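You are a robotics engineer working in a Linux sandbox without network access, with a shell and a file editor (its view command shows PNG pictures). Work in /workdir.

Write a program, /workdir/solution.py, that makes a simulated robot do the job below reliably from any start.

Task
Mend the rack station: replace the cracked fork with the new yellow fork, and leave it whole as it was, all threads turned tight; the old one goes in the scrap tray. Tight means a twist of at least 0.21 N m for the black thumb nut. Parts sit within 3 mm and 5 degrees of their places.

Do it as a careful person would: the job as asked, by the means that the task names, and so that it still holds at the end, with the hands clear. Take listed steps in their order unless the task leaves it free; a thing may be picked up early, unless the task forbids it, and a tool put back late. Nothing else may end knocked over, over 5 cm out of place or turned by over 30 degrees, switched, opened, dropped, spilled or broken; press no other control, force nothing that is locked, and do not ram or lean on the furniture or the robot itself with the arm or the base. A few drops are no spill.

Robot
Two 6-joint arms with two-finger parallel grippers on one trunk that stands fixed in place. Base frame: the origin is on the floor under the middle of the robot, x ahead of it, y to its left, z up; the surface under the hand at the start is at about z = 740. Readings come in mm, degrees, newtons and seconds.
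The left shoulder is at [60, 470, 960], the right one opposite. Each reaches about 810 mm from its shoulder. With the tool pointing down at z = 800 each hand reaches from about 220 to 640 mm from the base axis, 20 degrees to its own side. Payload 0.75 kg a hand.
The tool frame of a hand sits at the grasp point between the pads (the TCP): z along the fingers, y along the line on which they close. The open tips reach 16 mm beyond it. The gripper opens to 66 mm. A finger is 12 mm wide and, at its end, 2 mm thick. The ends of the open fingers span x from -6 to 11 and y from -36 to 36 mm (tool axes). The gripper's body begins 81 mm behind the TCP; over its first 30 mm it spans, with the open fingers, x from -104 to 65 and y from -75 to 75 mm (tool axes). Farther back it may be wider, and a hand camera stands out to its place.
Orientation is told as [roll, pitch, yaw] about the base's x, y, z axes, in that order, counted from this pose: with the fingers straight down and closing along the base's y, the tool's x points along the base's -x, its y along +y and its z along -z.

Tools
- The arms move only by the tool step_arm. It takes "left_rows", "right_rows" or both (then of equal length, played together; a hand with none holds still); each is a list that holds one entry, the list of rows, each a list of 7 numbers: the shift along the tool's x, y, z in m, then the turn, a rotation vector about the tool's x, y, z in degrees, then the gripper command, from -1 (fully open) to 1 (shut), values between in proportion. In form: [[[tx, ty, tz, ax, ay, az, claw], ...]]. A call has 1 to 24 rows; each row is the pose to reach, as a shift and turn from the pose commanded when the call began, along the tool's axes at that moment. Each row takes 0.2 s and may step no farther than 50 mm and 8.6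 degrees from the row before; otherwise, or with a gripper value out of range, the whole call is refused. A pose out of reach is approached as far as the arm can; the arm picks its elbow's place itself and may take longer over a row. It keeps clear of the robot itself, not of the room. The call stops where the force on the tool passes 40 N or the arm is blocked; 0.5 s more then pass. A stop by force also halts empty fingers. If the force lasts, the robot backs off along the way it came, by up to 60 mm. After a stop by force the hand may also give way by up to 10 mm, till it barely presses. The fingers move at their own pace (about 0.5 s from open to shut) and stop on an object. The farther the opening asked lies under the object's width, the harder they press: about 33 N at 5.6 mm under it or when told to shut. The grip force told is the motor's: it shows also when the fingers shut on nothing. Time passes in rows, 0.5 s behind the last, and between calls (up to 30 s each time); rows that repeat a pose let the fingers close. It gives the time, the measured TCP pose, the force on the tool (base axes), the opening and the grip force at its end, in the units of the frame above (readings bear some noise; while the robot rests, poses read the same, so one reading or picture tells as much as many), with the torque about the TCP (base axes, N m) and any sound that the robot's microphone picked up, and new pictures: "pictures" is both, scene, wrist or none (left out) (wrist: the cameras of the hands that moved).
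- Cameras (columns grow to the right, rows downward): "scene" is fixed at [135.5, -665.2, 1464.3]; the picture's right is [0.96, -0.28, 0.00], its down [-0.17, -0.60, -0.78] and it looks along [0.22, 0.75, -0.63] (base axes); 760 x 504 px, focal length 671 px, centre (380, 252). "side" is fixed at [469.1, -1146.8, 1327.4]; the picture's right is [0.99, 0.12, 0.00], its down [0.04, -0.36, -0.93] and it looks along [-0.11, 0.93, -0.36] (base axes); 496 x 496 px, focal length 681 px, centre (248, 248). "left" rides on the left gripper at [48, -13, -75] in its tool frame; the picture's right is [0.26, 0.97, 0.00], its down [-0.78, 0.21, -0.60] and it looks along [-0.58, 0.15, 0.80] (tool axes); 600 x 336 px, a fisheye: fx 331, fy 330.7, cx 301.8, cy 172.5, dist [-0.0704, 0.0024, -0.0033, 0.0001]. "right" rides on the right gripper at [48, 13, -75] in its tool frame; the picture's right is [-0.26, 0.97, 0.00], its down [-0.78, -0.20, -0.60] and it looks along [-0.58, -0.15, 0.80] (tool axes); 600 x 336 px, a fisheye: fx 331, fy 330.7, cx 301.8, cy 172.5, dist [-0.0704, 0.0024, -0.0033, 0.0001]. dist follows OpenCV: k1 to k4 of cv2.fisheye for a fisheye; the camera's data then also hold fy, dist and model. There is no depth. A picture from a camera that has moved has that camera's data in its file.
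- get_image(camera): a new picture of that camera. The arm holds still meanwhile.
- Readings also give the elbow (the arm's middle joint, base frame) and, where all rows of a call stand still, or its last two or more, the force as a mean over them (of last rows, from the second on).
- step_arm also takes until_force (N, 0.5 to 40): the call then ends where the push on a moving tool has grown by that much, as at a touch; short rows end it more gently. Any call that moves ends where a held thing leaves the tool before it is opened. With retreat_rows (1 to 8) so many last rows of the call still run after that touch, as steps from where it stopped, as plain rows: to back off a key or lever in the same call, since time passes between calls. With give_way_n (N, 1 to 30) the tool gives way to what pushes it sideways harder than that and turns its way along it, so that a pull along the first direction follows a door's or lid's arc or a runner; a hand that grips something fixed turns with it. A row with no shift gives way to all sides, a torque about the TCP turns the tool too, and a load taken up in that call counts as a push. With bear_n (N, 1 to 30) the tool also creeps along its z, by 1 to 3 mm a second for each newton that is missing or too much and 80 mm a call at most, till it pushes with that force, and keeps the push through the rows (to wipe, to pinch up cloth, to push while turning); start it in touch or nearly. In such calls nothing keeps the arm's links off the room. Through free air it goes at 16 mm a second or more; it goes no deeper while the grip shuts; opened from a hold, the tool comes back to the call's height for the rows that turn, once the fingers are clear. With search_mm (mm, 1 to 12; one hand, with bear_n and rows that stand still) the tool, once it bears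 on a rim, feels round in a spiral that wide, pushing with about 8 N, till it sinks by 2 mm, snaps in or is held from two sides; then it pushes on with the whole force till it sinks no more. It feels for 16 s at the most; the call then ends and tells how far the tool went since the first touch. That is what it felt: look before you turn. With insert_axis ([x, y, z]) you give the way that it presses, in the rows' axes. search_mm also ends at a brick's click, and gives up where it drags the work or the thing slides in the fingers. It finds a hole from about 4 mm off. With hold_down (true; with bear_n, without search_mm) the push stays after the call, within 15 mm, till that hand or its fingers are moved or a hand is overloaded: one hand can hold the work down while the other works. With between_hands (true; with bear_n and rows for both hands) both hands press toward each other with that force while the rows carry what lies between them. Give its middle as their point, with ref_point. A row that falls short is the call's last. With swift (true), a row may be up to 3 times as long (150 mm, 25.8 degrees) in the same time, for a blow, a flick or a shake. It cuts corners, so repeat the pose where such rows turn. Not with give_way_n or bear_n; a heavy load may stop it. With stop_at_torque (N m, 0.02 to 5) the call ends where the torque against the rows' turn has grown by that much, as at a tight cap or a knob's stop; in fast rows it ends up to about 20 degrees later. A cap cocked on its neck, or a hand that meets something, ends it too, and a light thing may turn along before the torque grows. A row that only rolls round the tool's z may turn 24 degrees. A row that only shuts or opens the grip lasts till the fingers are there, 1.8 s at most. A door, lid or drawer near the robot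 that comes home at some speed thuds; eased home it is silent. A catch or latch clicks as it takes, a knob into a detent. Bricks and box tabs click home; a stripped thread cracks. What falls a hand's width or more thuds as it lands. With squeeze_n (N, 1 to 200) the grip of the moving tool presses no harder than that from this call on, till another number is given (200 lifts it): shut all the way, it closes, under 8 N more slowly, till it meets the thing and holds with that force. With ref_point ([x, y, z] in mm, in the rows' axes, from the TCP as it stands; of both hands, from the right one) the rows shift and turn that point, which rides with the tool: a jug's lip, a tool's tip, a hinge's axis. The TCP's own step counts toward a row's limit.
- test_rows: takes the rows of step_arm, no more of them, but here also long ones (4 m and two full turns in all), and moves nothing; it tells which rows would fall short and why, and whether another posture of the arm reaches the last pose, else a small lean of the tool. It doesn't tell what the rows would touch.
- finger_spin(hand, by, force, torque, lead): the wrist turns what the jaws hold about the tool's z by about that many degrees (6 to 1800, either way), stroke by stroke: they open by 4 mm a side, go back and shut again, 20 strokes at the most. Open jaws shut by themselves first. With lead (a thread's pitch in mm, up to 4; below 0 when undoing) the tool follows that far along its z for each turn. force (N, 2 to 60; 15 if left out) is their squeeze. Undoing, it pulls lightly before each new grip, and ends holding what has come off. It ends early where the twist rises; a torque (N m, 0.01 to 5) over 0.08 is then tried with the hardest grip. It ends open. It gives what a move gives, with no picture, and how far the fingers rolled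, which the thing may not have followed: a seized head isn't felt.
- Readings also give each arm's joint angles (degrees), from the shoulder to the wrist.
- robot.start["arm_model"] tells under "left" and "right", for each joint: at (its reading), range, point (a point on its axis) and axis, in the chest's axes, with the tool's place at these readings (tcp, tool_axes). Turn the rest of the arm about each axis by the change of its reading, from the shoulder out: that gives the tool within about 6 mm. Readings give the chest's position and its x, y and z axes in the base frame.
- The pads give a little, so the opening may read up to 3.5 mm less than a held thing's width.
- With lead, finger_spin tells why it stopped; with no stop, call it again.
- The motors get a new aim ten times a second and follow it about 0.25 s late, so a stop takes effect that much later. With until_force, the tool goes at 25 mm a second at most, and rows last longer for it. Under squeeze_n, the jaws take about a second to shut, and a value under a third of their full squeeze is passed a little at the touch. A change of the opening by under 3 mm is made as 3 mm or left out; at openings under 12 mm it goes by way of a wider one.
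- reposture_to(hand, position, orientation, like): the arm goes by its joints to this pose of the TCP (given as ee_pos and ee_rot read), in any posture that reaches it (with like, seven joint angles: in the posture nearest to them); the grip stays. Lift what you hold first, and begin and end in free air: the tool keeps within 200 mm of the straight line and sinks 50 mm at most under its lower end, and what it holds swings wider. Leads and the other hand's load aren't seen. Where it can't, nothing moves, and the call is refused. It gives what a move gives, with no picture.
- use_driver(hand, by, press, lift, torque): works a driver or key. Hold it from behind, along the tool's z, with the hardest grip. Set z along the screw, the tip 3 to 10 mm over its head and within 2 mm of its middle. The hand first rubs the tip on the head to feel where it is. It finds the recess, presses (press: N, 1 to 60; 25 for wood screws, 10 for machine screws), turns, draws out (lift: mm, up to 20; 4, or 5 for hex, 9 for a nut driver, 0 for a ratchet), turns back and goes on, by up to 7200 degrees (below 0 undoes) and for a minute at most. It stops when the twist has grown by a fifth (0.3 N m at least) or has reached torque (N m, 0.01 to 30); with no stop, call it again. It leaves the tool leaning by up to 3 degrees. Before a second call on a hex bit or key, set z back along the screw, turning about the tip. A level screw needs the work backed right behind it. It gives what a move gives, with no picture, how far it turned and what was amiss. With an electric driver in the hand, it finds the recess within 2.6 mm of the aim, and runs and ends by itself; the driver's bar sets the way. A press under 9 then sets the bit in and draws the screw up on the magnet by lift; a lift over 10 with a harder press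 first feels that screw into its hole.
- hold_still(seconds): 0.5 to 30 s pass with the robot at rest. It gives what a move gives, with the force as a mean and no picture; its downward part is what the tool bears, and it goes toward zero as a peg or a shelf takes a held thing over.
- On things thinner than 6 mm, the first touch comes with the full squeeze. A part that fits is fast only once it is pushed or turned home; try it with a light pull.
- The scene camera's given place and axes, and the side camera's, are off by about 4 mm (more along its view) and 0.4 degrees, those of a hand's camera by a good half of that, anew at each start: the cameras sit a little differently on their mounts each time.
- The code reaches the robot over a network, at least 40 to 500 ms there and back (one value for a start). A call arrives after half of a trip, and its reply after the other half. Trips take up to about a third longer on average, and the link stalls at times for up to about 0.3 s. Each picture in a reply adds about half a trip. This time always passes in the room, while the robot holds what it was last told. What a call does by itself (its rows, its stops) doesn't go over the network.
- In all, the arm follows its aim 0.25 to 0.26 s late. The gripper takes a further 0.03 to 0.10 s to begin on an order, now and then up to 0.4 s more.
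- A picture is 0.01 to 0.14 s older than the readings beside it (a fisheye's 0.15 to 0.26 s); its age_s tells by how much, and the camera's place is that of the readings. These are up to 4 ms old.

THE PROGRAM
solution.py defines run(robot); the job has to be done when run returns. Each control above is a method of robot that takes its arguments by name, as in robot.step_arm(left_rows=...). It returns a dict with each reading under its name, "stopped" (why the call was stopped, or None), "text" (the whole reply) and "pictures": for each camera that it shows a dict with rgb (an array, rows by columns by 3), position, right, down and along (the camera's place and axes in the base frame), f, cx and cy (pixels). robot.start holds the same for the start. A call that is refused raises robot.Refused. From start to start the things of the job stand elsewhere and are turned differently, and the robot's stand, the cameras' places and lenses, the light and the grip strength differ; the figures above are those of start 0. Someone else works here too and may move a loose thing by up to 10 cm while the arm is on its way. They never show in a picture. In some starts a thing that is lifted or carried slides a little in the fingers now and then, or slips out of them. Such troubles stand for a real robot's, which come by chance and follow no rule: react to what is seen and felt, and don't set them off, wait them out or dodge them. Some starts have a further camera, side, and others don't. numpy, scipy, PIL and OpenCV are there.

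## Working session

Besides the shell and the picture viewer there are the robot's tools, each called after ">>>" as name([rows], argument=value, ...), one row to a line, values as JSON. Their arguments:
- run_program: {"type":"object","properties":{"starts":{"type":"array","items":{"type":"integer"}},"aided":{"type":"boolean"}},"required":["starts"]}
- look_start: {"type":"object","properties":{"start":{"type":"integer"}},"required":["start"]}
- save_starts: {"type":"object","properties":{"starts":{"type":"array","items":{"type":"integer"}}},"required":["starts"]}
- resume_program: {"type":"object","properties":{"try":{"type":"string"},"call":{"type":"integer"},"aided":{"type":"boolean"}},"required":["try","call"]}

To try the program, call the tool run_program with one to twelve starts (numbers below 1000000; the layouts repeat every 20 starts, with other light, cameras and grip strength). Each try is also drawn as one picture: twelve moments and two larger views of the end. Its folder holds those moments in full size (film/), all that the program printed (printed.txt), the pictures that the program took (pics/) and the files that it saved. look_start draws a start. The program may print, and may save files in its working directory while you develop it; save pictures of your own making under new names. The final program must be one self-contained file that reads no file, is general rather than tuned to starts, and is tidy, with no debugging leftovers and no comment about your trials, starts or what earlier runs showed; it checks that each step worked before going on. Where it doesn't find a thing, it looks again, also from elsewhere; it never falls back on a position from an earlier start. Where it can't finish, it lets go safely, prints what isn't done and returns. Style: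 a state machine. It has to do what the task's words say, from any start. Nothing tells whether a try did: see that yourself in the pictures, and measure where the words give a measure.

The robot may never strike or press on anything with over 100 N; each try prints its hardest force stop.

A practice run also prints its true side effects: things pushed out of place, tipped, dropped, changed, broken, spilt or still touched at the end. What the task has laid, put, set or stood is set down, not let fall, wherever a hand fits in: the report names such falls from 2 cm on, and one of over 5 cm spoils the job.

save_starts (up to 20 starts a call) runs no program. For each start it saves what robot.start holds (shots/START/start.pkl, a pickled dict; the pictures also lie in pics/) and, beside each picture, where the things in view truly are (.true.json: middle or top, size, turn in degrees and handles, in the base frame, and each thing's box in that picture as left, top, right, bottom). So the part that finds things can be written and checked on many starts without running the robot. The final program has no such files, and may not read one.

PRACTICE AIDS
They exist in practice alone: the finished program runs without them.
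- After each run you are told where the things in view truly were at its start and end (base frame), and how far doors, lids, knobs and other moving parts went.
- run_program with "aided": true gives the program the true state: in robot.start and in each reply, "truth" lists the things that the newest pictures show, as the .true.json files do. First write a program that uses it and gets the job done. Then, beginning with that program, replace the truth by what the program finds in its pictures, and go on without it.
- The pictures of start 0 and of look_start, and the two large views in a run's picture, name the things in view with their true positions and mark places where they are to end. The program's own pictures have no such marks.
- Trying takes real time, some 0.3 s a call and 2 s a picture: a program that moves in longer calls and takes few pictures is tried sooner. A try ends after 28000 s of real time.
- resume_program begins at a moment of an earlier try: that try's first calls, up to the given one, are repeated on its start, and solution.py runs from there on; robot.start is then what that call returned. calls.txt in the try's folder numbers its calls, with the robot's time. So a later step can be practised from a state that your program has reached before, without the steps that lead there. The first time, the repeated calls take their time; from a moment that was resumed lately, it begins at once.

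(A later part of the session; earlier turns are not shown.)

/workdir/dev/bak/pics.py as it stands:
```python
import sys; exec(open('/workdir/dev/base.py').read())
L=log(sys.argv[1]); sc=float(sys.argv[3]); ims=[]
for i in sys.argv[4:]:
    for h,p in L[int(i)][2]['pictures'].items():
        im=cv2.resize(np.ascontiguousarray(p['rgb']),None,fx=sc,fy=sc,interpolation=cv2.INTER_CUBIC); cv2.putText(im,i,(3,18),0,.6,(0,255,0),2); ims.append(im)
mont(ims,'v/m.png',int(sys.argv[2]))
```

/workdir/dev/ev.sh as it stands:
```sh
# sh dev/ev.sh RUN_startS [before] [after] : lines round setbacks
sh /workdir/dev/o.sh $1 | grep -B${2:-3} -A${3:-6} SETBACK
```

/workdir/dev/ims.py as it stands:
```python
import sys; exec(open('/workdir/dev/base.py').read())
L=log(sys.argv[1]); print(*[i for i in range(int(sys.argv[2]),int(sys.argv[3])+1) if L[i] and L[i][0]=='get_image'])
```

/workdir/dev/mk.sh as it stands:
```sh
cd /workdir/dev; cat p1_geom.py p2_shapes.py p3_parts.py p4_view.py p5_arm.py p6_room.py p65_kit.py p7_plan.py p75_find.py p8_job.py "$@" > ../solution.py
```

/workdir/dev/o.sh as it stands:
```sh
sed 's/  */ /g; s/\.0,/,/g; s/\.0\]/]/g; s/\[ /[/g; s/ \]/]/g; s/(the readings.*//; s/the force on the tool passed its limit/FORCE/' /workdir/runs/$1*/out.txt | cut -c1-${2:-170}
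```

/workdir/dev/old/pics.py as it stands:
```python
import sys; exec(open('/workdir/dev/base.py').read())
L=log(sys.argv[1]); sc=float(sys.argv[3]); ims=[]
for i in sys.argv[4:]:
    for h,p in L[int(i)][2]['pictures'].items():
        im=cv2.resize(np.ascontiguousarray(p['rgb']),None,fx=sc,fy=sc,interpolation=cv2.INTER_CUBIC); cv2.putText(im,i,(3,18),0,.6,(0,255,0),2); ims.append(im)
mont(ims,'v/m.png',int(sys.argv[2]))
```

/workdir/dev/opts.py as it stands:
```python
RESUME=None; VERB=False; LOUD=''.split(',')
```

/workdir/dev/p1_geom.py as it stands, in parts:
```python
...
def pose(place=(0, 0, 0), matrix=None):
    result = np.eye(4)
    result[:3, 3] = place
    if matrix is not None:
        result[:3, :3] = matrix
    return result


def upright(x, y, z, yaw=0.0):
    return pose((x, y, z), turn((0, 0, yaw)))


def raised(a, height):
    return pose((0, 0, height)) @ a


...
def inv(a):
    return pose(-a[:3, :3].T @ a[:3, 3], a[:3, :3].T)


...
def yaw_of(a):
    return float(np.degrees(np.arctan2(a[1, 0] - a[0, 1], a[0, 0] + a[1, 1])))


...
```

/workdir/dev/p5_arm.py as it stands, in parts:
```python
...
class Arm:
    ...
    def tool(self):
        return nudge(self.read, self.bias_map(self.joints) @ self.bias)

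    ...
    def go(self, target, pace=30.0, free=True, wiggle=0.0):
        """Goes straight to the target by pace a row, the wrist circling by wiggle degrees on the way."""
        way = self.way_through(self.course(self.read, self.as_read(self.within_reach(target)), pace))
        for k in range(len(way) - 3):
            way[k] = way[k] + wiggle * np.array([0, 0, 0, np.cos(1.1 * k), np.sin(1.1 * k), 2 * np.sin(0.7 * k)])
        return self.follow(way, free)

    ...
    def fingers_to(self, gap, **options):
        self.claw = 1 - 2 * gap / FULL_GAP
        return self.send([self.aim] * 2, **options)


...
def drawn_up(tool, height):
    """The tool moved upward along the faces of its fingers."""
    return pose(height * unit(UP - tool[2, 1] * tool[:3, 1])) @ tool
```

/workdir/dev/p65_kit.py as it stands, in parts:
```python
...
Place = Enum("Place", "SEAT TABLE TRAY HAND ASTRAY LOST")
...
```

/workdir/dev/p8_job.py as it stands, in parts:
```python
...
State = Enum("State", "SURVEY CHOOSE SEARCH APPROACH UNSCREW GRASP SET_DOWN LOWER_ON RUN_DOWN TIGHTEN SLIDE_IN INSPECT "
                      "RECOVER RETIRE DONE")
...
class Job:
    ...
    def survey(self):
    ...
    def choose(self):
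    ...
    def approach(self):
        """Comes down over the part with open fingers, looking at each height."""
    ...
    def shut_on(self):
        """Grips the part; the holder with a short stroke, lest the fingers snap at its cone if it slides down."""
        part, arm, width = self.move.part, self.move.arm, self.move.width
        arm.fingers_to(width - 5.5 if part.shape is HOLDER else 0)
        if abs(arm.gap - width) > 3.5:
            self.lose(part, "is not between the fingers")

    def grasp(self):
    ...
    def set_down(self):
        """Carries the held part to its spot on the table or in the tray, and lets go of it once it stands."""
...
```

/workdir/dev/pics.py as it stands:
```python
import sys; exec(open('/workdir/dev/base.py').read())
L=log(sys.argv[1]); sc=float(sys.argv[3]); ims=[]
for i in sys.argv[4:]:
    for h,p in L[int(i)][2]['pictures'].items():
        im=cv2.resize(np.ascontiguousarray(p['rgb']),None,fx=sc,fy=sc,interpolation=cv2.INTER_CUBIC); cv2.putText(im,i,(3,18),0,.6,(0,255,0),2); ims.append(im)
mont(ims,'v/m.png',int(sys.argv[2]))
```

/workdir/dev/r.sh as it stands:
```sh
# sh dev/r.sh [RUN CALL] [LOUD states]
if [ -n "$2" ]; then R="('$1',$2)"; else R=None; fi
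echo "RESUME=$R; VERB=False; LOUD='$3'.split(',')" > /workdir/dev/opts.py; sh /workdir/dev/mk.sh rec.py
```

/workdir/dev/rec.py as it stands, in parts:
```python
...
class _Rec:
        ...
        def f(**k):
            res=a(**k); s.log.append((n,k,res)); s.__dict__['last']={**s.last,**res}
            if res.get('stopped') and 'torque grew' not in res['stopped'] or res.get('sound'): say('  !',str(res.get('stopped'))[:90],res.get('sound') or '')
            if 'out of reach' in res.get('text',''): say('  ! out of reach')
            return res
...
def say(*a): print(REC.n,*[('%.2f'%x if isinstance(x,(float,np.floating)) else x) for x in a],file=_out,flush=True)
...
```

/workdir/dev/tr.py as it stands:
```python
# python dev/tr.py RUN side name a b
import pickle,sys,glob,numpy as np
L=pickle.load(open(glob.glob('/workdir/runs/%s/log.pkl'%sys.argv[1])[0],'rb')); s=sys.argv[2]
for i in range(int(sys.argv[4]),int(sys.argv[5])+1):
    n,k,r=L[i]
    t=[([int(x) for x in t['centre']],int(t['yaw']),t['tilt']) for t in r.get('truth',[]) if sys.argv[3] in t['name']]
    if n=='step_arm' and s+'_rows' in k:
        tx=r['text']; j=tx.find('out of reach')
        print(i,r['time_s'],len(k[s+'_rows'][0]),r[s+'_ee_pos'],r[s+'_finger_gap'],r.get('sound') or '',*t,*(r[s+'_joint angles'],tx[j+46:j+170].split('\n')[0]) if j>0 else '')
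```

>>> run_program(starts=[18,34,65,17], aided=true)

```text
start 18: the program ran to its end; ended at 1470 s after 701 calls; force stops 0; side effects: none; picture: runs/050_start18/film.png
truly, at the start (base frame, mm): yellow fork middle [343.0, 65.0, 747.0], turned 69.0 degrees; clamp bar middle [455.0, -60.0, 830.0], turned -90.0 degrees; empty tool holder middle [395.0, -60.0, 831.0], turned -90.0 degrees; black thumb nut middle [455.0, -12.0, 845.0], turned -90.0 degrees; black thumb nut middle [455.0, -108.0, 845.0], turned -90.0 degrees; cracked fork middle [425.0, -60.0, 817.0], turned -90.0 degrees; fork scrap top [440.0, -260.0, 744.0], turned -90.0 degrees; scrap tray middle [440.0, -260.0, 752.0], turned -90.0 degrees; long sanding strip middle [460.0, -430.0, 763.0], turned 0.0 degrees; flange disc middle [355.0, -430.0, 744.0], turned -90.0 degrees; long sanding strip middle [460.0, -468.0, 763.0], turned 0.0 degrees; rack station leaflet middle [637.0, -60.0, 873.0], turned -90.0 degrees; long sanding strip middle [460.0, -506.0, 763.0], turned 0.0 degrees; long strip rack middle [460.0, -525.0, 747.0], turned -90.0 degrees; flange disc middle [355.0, -520.0, 744.0], turned -90.0 degrees; long sanding strip middle [460.0, -544.0, 763.0], turned 0.0 degrees
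truly, at the end (base frame, mm): yellow fork middle [425.0, -60.0, 817.0], turned -90.0 degrees; clamp bar middle [456.0, -61.0, 830.0], turned -90.0 degrees; empty tool holder middle [396.0, -59.0, 831.0], turned -90.0 degrees; black thumb nut middle [455.0, -12.0, 845.0], turned 10.0 degrees; black thumb nut middle [455.0, -108.0, 846.0], turned -2.0 degrees; cracked fork middle [443.0, -260.0, 751.0], turned -94.0 degrees; fork scrap top [440.0, -260.0, 744.0], turned -90.0 degrees; flange disc middle [355.0, -430.0, 744.0], turned -90.0 degrees; flange disc middle [355.0, -520.0, 744.0], turned -90.0 degrees; scrap tray middle [440.0, -260.0, 752.0], turned -90.0 degrees; long sanding strip middle [460.0, -430.0, 763.0], turned 0.0 degrees; long sanding strip middle [460.0, -468.0, 763.0], turned 0.0 degrees; long sanding strip middle [460.0, -506.0, 763.0], turned 0.0 degrees; slotted hub middle [345.0, -610.0, 758.0], turned -90.0 degrees; long sanding strip middle [460.0, -544.0, 763.0], turned 0.0 degrees; long strip rack middle [460.0, -525.0, 747.0], turned -90.0 degrees

start 34: the program ran to its end; ended at 1524 s after 724 calls; force stops 0; side effects: none; picture: runs/050_start34/film.png
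truly, at the start (base frame, mm): yellow fork middle [430.0, 118.0, 747.0], turned 133.0 degrees; clamp bar middle [505.0, -110.0, 830.0], turned -90.0 degrees; empty tool holder middle [445.0, -110.0, 831.0], turned -90.0 degrees; black thumb nut middle [505.0, -62.0, 845.0], turned -90.0 degrees; black thumb nut middle [505.0, -158.0, 845.0], turned -90.0 degrees; cracked fork middle [475.0, -110.0, 817.0], turned -90.0 degrees; fork scrap top [490.0, -310.0, 744.0], turned -90.0 degrees; scrap tray middle [490.0, -310.0, 752.0], turned -90.0 degrees; flange disc middle [405.0, -480.0, 744.0], turned -90.0 degrees; long sanding strip middle [510.0, -480.0, 763.0], turned 0.0 degrees; rack station leaflet middle [687.0, -110.0, 873.0], turned -90.0 degrees; long sanding strip middle [510.0, -518.0, 763.0], turned 0.0 degrees
truly, at the end (base frame, mm): yellow fork middle [475.0, -109.0, 817.0], turned -90.0 degrees; clamp bar middle [506.0, -110.0, 830.0], turned -91.0 degrees; empty tool holder middle [446.0, -110.0, 831.0], turned -91.0 degrees; black thumb nut middle [505.0, -62.0, 846.0], turned 149.0 degrees; black thumb nut middle [505.0, -158.0, 845.0], turned -54.0 degrees; cracked fork middle [489.0, -309.0, 751.0], turned -90.0 degrees; fork scrap top [490.0, -310.0, 744.0], turned -90.0 degrees; flange disc middle [405.0, -480.0, 744.0], turned -90.0 degrees; scrap tray middle [490.0, -310.0, 752.0], turned -90.0 degrees; flange disc middle [405.0, -570.0, 744.0], turned -90.0 degrees; long sanding strip middle [510.0, -480.0, 763.0], turned 0.0 degrees; long sanding strip middle [510.0, -518.0, 763.0], turned 0.0 degrees; long sanding strip middle [510.0, -556.0, 763.0], turned 0.0 degrees
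grasp: the cracked fork has left the hand

start 65: the program ran to its end; ended at 1789 s after 837 calls; force stops 0; side effects: none; picture: runs/050_start65/film.png
truly, at the start (base frame, mm): yellow fork middle [348.0, 30.0, 747.0], turned -92.0 degrees; clamp bar middle [455.0, -60.0, 830.0], turned -90.0 degrees; empty tool holder middle [395.0, -60.0, 831.0], turned -90.0 degrees; black thumb nut middle [455.0, -12.0, 845.0], turned -90.0 degrees; black thumb nut middle [455.0, -108.0, 845.0], turned -90.0 degrees; cracked fork middle [425.0, -60.0, 817.0], turned -90.0 degrees; fork scrap top [440.0, -260.0, 744.0], turned -90.0 degrees; scrap tray middle [440.0, -260.0, 752.0], turned -90.0 degrees; rack station leaflet middle [637.0, -60.0, 873.0], turned -90.0 degrees; long sanding strip middle [460.0, -430.0, 763.0], turned 0.0 degrees; flange disc middle [355.0, -430.0, 744.0], turned -90.0 degrees; long sanding strip middle [460.0, -468.0, 763.0], turned 0.0 degrees; long sanding strip middle [460.0, -506.0, 763.0], turned 0.0 degrees; flange disc middle [355.0, -520.0, 744.0], turned -90.0 degrees
truly, at the end (base frame, mm): yellow fork middle [425.0, -60.0, 817.0], turned -90.0 degrees; clamp bar middle [455.0, -61.0, 830.0], turned -90.0 degrees; empty tool holder middle [395.0, -60.0, 831.0], turned 90.0 degrees; black thumb nut middle [455.0, -12.0, 845.0], turned 45.0 degrees; black thumb nut middle [455.0, -108.0, 846.0], turned 27.0 degrees; cracked fork middle [435.0, -259.0, 751.0], turned -89.0 degrees; fork scrap top [440.0, -262.0, 744.0], turned -90.0 degrees; flange disc middle [355.0, -430.0, 744.0], turned -90.0 degrees; flange disc middle [355.0, -520.0, 744.0], turned -90.0 degrees; scrap tray middle [440.0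, -262.0, 752.0], turned -90.0 degrees; long sanding strip middle [460.0, -430.0, 763.0], turned 0.0 degrees; long sanding strip middle [460.0, -468.0, 763.0], turned 0.0 degrees; long sanding strip middle [460.0, -506.0, 763.0], turned 0.0 degrees; slotted hub middle [345.0, -610.0, 758.0], turned -90.0 degrees; long sanding strip middle [460.0, -544.0, 763.0], turned 0.0 degrees; long strip rack middle [460.0, -525.0, 747.0], turned -90.0 degrees
slide_in: the tool holder has left the hand

start 17: the program ran to its end; ended at 1220 s after 638 calls; force stops 0; side effects: none; picture: runs/050_start17/film.png
truly, at the start (base frame, mm): yellow fork middle [312.0, 188.0, 747.0], turned -143.0 degrees; clamp bar middle [405.0, 40.0, 830.0], turned -90.0 degrees; empty tool holder middle [345.0, 40.0, 831.0], turned -90.0 degrees; black thumb nut middle [405.0, 88.0, 845.0], turned -90.0 degrees; black thumb nut middle [405.0, -8.0, 845.0], turned -90.0 degrees; cracked fork middle [375.0, 40.0, 817.0], turned -90.0 degrees; fork scrap top [390.0, -160.0, 744.0], turned -90.0 degrees; scrap tray middle [390.0, -160.0, 752.0], turned -90.0 degrees; long sanding strip middle [410.0, -330.0, 763.0], turned 0.0 degrees; flange disc middle [305.0, -330.0, 744.0], turned -90.0 degrees; rack station leaflet middle [587.0, 40.0, 873.0], turned -90.0 degrees; long sanding strip middle [410.0, -368.0, 763.0], turned 0.0 degrees; long sanding strip middle [410.0, -406.0, 763.0], turned 0.0 degrees; flange disc middle [305.0, -420.0, 744.0], turned -90.0 degrees; long strip rack middle [410.0, -425.0, 747.0], turned -90.0 degrees; long sanding strip middle [410.0, -444.0, 763.0], turned 0.0 degrees
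truly, at the end (base frame, mm): yellow fork middle [375.0, 39.0, 817.0], turned -90.0 degrees; clamp bar middle [405.0, 41.0, 830.0], turned -90.0 degrees; empty tool holder middle [346.0, 39.0, 831.0], turned -90.0 degrees; black thumb nut middle [405.0, 88.0, 845.0], turned -35.0 degrees; black thumb nut middle [405.0, -8.0, 845.0], turned -102.0 degrees; cracked fork middle [387.0, -158.0, 751.0], turned -90.0 degrees; fork scrap top [390.0, -160.0, 744.0], turned -90.0 degrees; flange disc middle [305.0, -330.0, 744.0], turned -90.0 degrees; flange disc middle [305.0, -420.0, 744.0], turned -90.0 degrees; long sanding strip middle [410.0, -330.0, 763.0], turned 0.0 degrees; long sanding strip middle [410.0, -368.0, 763.0], turned 0.0 degrees; long sanding strip middle [410.0, -406.0, 763.0], turned 0.0 degrees; slotted hub middle [295.0, -510.0, 758.0], turned -90.0 degrees; long sanding strip middle [410.0, -444.0, 763.0], turned 0.0 degrees; long strip rack middle [410.0, -425.0, 747.0], turned -90.0 degrees; long sanding strip middle [410.0, -482.0, 763.0], turned 0.0 degrees
```

```bash
cd /workdir; sh dev/ev.sh 050_start65 4 40; sh dev/ev.sh 050_start34 3 8
```

```text
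571 TIGHTEN
592 == the tool holder left grip [3] ~20 560 TABLE -> SEAT [-60. 0.] t=1058
608 SLIDE_IN
620 ! stopped in row 4 (left hand): the held thing left the tool; the commanded pose is now the 
620 SETBACK Setback('the tool holder has left the hand')
620 RECOVER
622 SEARCH
631 hint 1 None 9s
631 hint 2 None 15s
633 hint 3 (array([-70, 283, 20]), 90) 17s
641 ident 3 0.61 [-70 282 19] tip 89 true-belief [0 -1 1] yaw 0 tilt 90/89 20s
644 hint 4 None 21s
645 hint 5 None 20s
648 hint 6 None 8s
652 hint 7 None 14s
657 hint 8 None 6s
659 hint 9 None 17s
661 hint 10 None 9s
663 hint 11 None 13s
666 hint 12 None 18s
668 hint 13 None 14s
670 hint 14 None 15s
672 hint 15 None 19s
674 hint 16 None 14s
676 hint 17 None 10s
676 FOUND the tool holder ASTRAY
676 truth ['empty tool holder [-70 282 21] yaw 59 tilt 90']
676 cpu 266.49
676 == the tool holder left grip lay 0 leans 24 70 ~70 787 ASTRAY -> TABLE [-180.7 269.6] t=1467
689 holder 0.48 288 [-0.3 -0.3 0.5] 
691 held 0.49 277 [-6.7 -0.9 8.2 0.9 -11. -0.4] true-belief [2 -1 1] yaw 1 tilt 75/77
737 held 0.56 321 [-6.7 -0.6 11.8 0.7 -15.2 0.4] true-belief [1 2 -1] yaw -2 tilt 16/15
744 SEARCH
754 hint 1 (array([-178, 271, 62]), 0) 5s
771 ident 3 0.66 [-178 272 62] tip 0 true-belief [0 -1 0] yaw 3 tilt 0/0 17s
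771 FOUND the tool holder TABLE
771 truth []
771 == the tool holder left grip [3] ~20 560 TABLE -> SEAT [-60. 0.] t=1641
784 SLIDE_IN
827 placed [0.7 -0.6 0. 0. 0. -0.1] true-belief [-1 1 0] yaw -0 tilt 0/0
827 INSPECT
836 RETIRE
837 END t=1788 setbacks 2 
200 == the clamp bar right grip [1] ~0 582 SEAT -> TABLE [-150. -165.] t=432
235 == the cracked fork right grip [0] ~20 517 SEAT -> TRAY [11. -195.7] t=495
251 ! stopped in row 7 (right hand): the held thing left the tool; the commanded pose is now the 
251 SETBACK Setback('the cracked fork has left the hand')
251 RECOVER
253 SEARCH
258 hint 1 (array([-29, 0, 76]), 1) 7s
264 ident 3 0.83 [-29 0 76] tip 1 true-belief [-1 0 0] yaw 0 tilt 0/1 33s
264 FOUND the cracked fork SEAT
264 truth []
264 cpu 42.89
264 == the cracked fork right grip [0] ~20 517 SEAT -> TRAY [11. -195.7] t=561
```

```bash
cd /workdir && python dev/tr.py 050_start65 left holder 603 624; python dev/pics.py 050_start65 3 0.7 606 638 639 640 780 782 2>&1 | tail -1; python dev/ims.py 050_start65 596 645
```

```text
603 1081.2 15 [480.1, 208.8, 812.7] 65.5  ([485, 210, 802], -90, 0)
604 1084.7 15 [482.0, 208.9, 815.0] 65.5  ([485, 210, 802], -90, 0)
605 1085.8 2 [482.3, 209.2, 814.9] 29.1  ([486, 210, 803], -90, 0)
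607 1088.1 7 [479.0, 211.2, 823.7] 29.1  ([482, 212, 812], -89, 1)
608 1089.9 6 [479.9, 211.3, 828.5] 29.1  ([483, 212, 817], -89, 1)
609 1091.4 4 [473.5, 201.9, 827.4] 29.1  ([476, 202, 815], -89, 1)
610 1092.7 4 [466.8, 193.1, 827.4] 29.1  ([469, 193, 815], -89, 1)
611 1094.3 5 [462.2, 182.2, 828.5] 29.1  ([465, 182, 816], -89, 1)
612 1095.7 4 [457.0, 172.2, 829.1] 29.1  ([460, 172, 817], -89, 1)
613 1097.0 4 [451.2, 161.5, 830.2] 29.1  ([454, 161, 817], -89, 0)
614 1098.4 4 [444.0, 153.0, 826.8] 29.1  ([447, 153, 814], -89, 1)
615 1100.0 5 [440.0, 142.7, 828.6] 29.1  ([442, 142, 815], -89, 1)
616 1101.5 5 [435.4, 132.4, 829.7] 29.1  ([438, 132, 816], -89, 1)
617 1103.1 5 [428.9, 122.9, 829.2] 29.1  ([431, 122, 816], -89, 1)
618 1104.6 5 [422.4, 112.3, 829.2] 29.1  ([424, 112, 816], -89, 1)
619 1106.0 4 [417.0, 102.3, 829.7] 29.1  ([419, 101, 816], -89, 0)
620 1107.2 4 [413.8, 91.0, 834.0] 24.0  ([368, 207, 763], 53, 95)
621 1108.4 2 [413.6, 91.2, 834.0] 65.8  ([384, 222, 761], 59, 92)
622 1110.7 8 [415.4, 90.2, 891.9] 65.8  ([385, 222, 761], 59, 90)
623 1112.2 4 [415.9, 89.3, 913.9] 65.8  ([385, 222, 761], 59, 90)
624 1113.5 4 [405.2, 108.4, 910.1] 65.8  ([385, 222, 761], 59, 90)
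597 599 601 606 629 631 633 636 638 641 644 645
```

View /workdir/runs/050_start65/film.png

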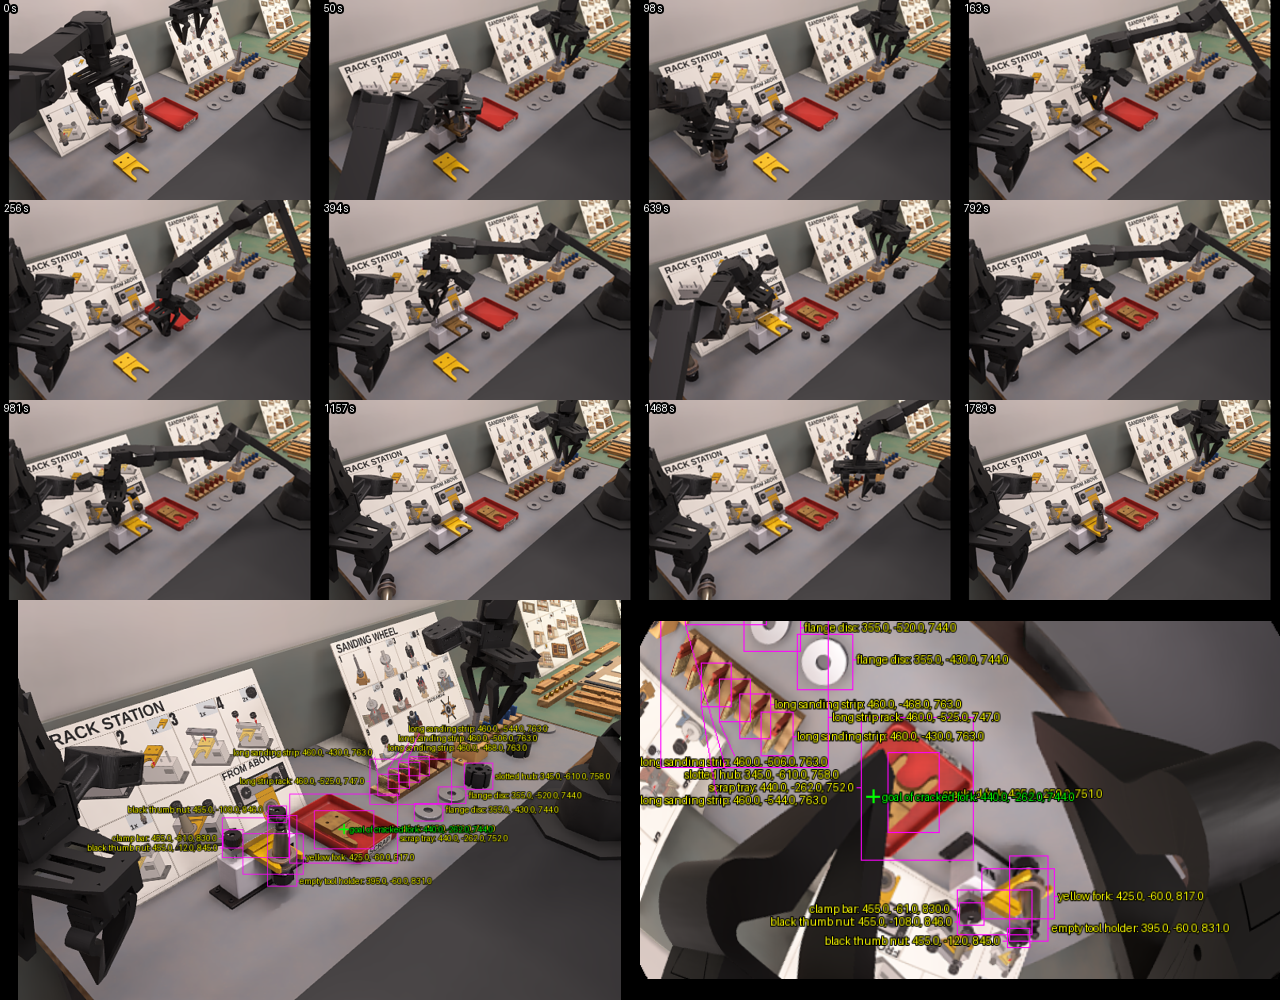

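```bash
cd /workdir && sh dev/r.sh "" "" "" && cat > dev/xh2.py <<'E'
def EXP(J):
    rng=np.random.default_rng(int(abs(REC.start['left_ee_pos'][0])*10))
    J.survey(); H=J.kit.holder; J.choose(); m=J.move; arm=m.arm
    m.target=J.station@pose((-160,-40 if arm.side=='right' else 20,0))
    J.approach(); J.grasp(); J.set_down()
    def th(): return [t for t in REC.last['truth'] if 'holder' in t['name']][0]
    for k in range(14):
        h=HEIGHTS[k%len(HEIGHTS)]; long=k//len(HEIGHTS)%2
        m.start=H.at; J.move=m
        while J.approach() is not State.GRASP: m.start=H.at
        J.shut_on(); J.held=inv(arm.tool)@H.at; t0=arm.tool; home=m.target[:2,3]-H.at[:2,3]
        a=np.arctan2(*(home/15+rng.normal(size=2))[::-1]); d=np.array([np.cos(a),np.sin(a),0])*11.5
        arm.go(raised(t0,h),pace=4.); arm.go(pose(d)@raised(t0,h),pace=12.); b=th()
        send=REC.r.step_arm; key=arm.side+'_rows'; first=int(rng.integers(0,3))
        class R:
            Refused=REC.Refused
            def step_arm(s,**kw):
                for r in kw[key][0][first:first+(9 if long else 2)]: r[6]=1-2*30.6/66
                return REC.step_arm(**kw)
        arm.robot=R(); arm.go(pose(2*d)@raised(t0,h),pace=12.); arm.robot=REC; c=th(); arm.send([arm.aim]*4); e=th(); g=arm.gap
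        arm.fingers_to(66); arm.send([arm.aim]*4); f=th()
        say('DROP h',b['centre'][2]-802,'long',long,'row',first,'dir',(arm.tool[:3,:3].T@d)[:2],'tilt',c['tilt'],e['tilt'],f['tilt'],'gap',g,'moved',(arm.tool[:3,:3].T@(np.array(f['centre'])-b['centre']))[:2])
        if f['tilt']>30: return
        at=J.station@inv(J.S0)@upright(*f['centre'][:2],740,f['yaw']+90); H.at=upright(*at[:2,3],740,yaw_of(at)); H.place=Place.TABLE
        arm.go(drawn_up(arm.tool,90),pace=15.)
E
cat dev/xh2.py >> dev/opts.py; echo "HEIGHTS=(8,17,26)" >> dev/opts.py
```

```text
(no output)
```

>>> run_program(starts=[0,4,8], aided=true)

```text
start 0: the program ran to its end; ended at 174 s after 81 calls; force stops 0; side effects: fork holder is still touched; picture: runs/051_start0/film.png
truly, at the start (base frame, mm): yellow fork middle [335.0, 98.0, 747.0], turned 46.0 degrees; clamp bar middle [455.0, -10.0, 830.0], turned -90.0 degrees; empty tool holder middle [395.0, -10.0, 831.0], turned -90.0 degrees; black thumb nut middle [455.0, 38.0, 845.0], turned -90.0 degrees; black thumb nut middle [455.0, -58.0, 845.0], turned -90.0 degrees; cracked fork middle [425.0, -10.0, 817.0], turned -90.0 degrees; fork scrap top [440.0, -210.0, 744.0], turned -90.0 degrees; scrap tray middle [440.0, -210.0, 752.0], turned -90.0 degrees; flange disc middle [355.0, -380.0, 744.0], turned -90.0 degrees; long sanding strip middle [460.0, -380.0, 763.0], turned 0.0 degrees; rack station leaflet middle [637.0, -10.0, 873.0], turned -90.0 degrees; long sanding strip middle [460.0, -418.0, 763.0], turned 0.0 degrees
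truly, at the end (base frame, mm): yellow fork middle [335.0, 98.0, 747.0], turned 46.0 degrees; clamp bar middle [455.0, -10.0, 830.0], turned -90.0 degrees; empty tool holder middle [127.0, 34.0, 161.0], turned -18.0 degrees; black thumb nut middle [455.0, 38.0, 845.0], turned -90.0 degrees; black thumb nut middle [455.0, -58.0, 845.0], turned -90.0 degrees; cracked fork middle [425.0, -10.0, 817.0], turned -90.0 degrees; fork scrap top [440.0, -210.0, 744.0], turned -90.0 degrees; scrap tray middle [440.0, -210.0, 752.0], turned -90.0 degrees; rack station leaflet middle [637.0, -10.0, 873.0], turned -90.0 degrees; flange disc middle [355.0, -380.0, 744.0], turned -90.0 degrees; long sanding strip middle [460.0, -380.0, 763.0], turned 0.0 degrees; long sanding strip middle [460.0, -418.0, 763.0], turned 0.0 degrees; flange disc middle [355.0, -470.0, 744.0], turned -90.0 degrees; long sanding strip middle [460.0, -456.0, 763.0], turned 0.0 degrees

start 4: the program ran to its end; ended at 284 s after 144 calls; force stops 0; side effects: none; picture: runs/051_start4/film.png
truly, at the start (base frame, mm): yellow fork middle [355.0, 196.0, 747.0], turned 100.0 degrees; clamp bar middle [405.0, -10.0, 830.0], turned -90.0 degrees; empty tool holder middle [345.0, -10.0, 831.0], turned -90.0 degrees; black thumb nut middle [405.0, 38.0, 845.0], turned -90.0 degrees; black thumb nut middle [405.0, -58.0, 845.0], turned -90.0 degrees; cracked fork middle [375.0, -10.0, 817.0], turned -90.0 degrees; fork scrap top [390.0, -210.0, 744.0], turned -90.0 degrees; scrap tray middle [390.0, -210.0, 752.0], turned -90.0 degrees; rack station leaflet middle [587.0, -10.0, 873.0], turned -90.0 degrees; long sanding strip middle [410.0, -380.0, 763.0], turned 0.0 degrees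; flange disc middle [305.0, -380.0, 744.0], turned -90.0 degrees; long sanding strip middle [410.0, -418.0, 763.0], turned 0.0 degrees; long sanding strip middle [410.0, -456.0, 763.0], turned 0.0 degrees; flange disc middle [305.0, -470.0, 744.0], turned -90.0 degrees
truly, at the end (base frame, mm): yellow fork middle [355.0, 196.0, 747.0], turned 100.0 degrees; clamp bar middle [405.0, -10.0, 830.0], turned -90.0 degrees; empty tool holder middle [241.0, 55.0, 761.0], turned 43.0 degrees; black thumb nut middle [405.0, 38.0, 845.0], turned -90.0 degrees; black thumb nut middle [405.0, -58.0, 845.0], turned -90.0 degrees; cracked fork middle [375.0, -10.0, 817.0], turned -90.0 degrees; fork scrap top [390.0, -210.0, 744.0], turned -90.0 degrees; scrap tray middle [390.0, -210.0, 752.0], turned -90.0 degrees; rack station leaflet middle [587.0, -10.0, 873.0], turned -90.0 degrees; flange disc middle [305.0, -380.0, 744.0], turned -90.0 degrees; long sanding strip middle [410.0, -380.0, 763.0], turned 0.0 degrees; long sanding strip middle [410.0, -418.0, 763.0], turned 0.0 degrees; flange disc middle [305.0, -470.0, 744.0], turned -90.0 degrees; long sanding strip middle [410.0, -456.0, 763.0], turned 0.0 degrees; long strip rack middle [410.0, -475.0, 747.0], turned -90.0 degrees

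start 8: the program ran to its end; ended at 569 s after 276 calls; force stops 0; side effects: none; picture: runs/051_start8/film.png
truly, at the start (base frame, mm): yellow fork middle [399.0, 42.0, 747.0], turned -124.0 degrees; clamp bar middle [405.0, -110.0, 830.0], turned -90.0 degrees; empty tool holder middle [345.0, -110.0, 831.0], turned -90.0 degrees; black thumb nut middle [405.0, -62.0, 845.0], turned -90.0 degrees; black thumb nut middle [405.0, -158.0, 845.0], turned -90.0 degrees; cracked fork middle [375.0, -110.0, 817.0], turned -90.0 degrees; fork scrap top [390.0, -310.0, 744.0], turned -90.0 degrees; scrap tray middle [390.0, -310.0, 752.0], turned -90.0 degrees; rack station leaflet middle [587.0, -110.0, 873.0], turned -90.0 degrees; long sanding strip middle [410.0, -480.0, 763.0], turned 0.0 degrees; flange disc middle [305.0, -480.0, 744.0], turned -90.0 degrees; long sanding strip middle [410.0, -518.0, 763.0], turned 0.0 degrees; long sanding strip middle [410.0, -556.0, 763.0], turned 0.0 degrees
truly, at the end (base frame, mm): yellow fork middle [399.0, 42.0, 747.0], turned -124.0 degrees; clamp bar middle [405.0, -110.0, 830.0], turned -90.0 degrees; empty tool holder middle [237.0, -160.0, 802.0], turned -88.0 degrees; black thumb nut middle [405.0, -62.0, 845.0], turned -90.0 degrees; black thumb nut middle [405.0, -158.0, 845.0], turned -90.0 degrees; cracked fork middle [375.0, -110.0, 817.0], turned -90.0 degrees; fork scrap top [390.0, -310.0, 744.0], turned -90.0 degrees; scrap tray middle [390.0, -310.0, 752.0], turned -90.0 degrees; rack station leaflet middle [587.0, -110.0, 873.0], turned -90.0 degrees; flange disc middle [305.0, -480.0, 744.0], turned -90.0 degrees; long sanding strip middle [410.0, -480.0, 763.0],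 turned 0.0 degrees; long sanding strip middle [410.0, -518.0, 763.0], turned 0.0 degrees; flange disc middle [305.0, -570.0, 744.0], turned -90.0 degrees
```

```bash
cd /workdir && for s in 0 4 8; do sh dev/o.sh 051_start$s | grep -E "DROP|Error|END|==.*SEAT"; done
```

```text
14 == the tool holder right grip [1] ~0 576 SEAT -> TABLE [-160. -40.] t=33
64 DROP h 5.00 long 0 row 1 dir [4.7 10.5] tilt 9 9 0 gap 26.80 moved [1.4 3.3]
81 DROP h 15.00 long 0 row 2 dir [-1. -11.5] tilt 95 91 91 gap 24.30 moved [143.4 -114.]
81 END t=173 setbacks 0 ['the cracked fork', 'the yellow fork', 'the tool holder']
12 == the tool holder right grip [1] ~0 552 SEAT -> TABLE [-160. -40.] t=22
66 DROP h 7.00 long 0 row 2 dir [2.8 11.2] tilt 8 8 0 gap 26.40 moved [0.9 6.3]
82 DROP h 15.00 long 0 row 1 dir [11.4 1.6] tilt 0 0 0 gap 23.80 moved [2.6 1.3]
97 DROP h 23.00 long 0 row 2 dir [-10.7 4.3] tilt 1 1 0 gap 23.80 moved [-9.3 4.1]
113 DROP h 6.00 long 1 row 1 dir [-8.9 -7.3] tilt 0 1 0 gap 25.70 moved [-1.9 -3.2]
129 DROP h 16.00 long 1 row 1 dir [10.2 -5.3] tilt 0 0 0 gap 24.50 moved [2.1 -0.3]
144 DROP h 25.00 long 1 row 0 dir [-11.4 1.6] tilt 92 90 90 gap 24.00 moved [108.6 31.9]
144 END t=283 setbacks 0 ['the cracked fork', 'the yellow fork', 'the tool holder']
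9 == the tool holder right grip [0] ~0 468 SEAT -> TABLE [-160. -40.] t=18
60 DROP h 7.00 long 0 row 1 dir [-10. -5.6] tilt 2 2 0 gap 24.50 moved [-1.8 -1.2]
76 DROP h 17.00 long 0 row 2 dir [11.1 -3.] tilt 1 3 0 gap 24.50 moved [6.9 3.]
92 DROP h 23.00 long 0 row 1 dir [-11. 3.3] tilt 0 0 0 gap 24.10 moved [-3. 0.7]
110 DROP h 5.00 long 1 row 2 dir [-5.3 10.2] tilt 1 2 0 gap 26.90 moved [-1.5 6.9]
128 DROP h 17.00 long 1 row 1 dir [10.1 -5.5] tilt 1 3 0 gap 24.10 moved [1.2 -0.5]
144 DROP h 26.00 long 1 row 0 dir [6.4 -9.6] tilt 2 5 0 gap 23.50 moved [0.3 0.]
160 DROP h 7.00 long 0 row 0 dir [-4.5 -10.6] tilt 1 1 0 gap 27.50 moved [-5. -8.7]
177 DROP h 17.00 long 0 row 1 dir [8.3 -7.9] tilt 4 4 0 gap 24.10 moved [2.9 -1.5]
193 DROP h 23.00 long 0 row 2 dir [-8.4 7.8] tilt 0 0 0 gap 24.10 moved [-5.7 5.8]
209 DROP h 6.00 long 1 row 2 dir [-5.3 10.2] tilt 0 0 0 gap 26.90 moved [-5.6 10.2]
226 DROP h 18.00 long 1 row 2 dir [10.9 3.6] tilt 0 1 0 gap 24.50 moved [8.2 3.6]
243 DROP h 26.00 long 1 row 0 dir [3.9 -10.8] tilt 3 6 0 gap 24.10 moved [-0.5 0.4]
259 DROP h 6.00 long 0 row 2 dir [-4. 10.8] tilt 4 4 0 gap 26.90 moved [-2.1 6.8]
275 DROP h 16.00 long 0 row 0 dir [4. -10.8] tilt 8 8 0 gap 24.10 moved [0.1 0.]
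276 END t=569 setbacks 0 ['the cracked fork', 'the yellow fork', 'the tool holder']
```

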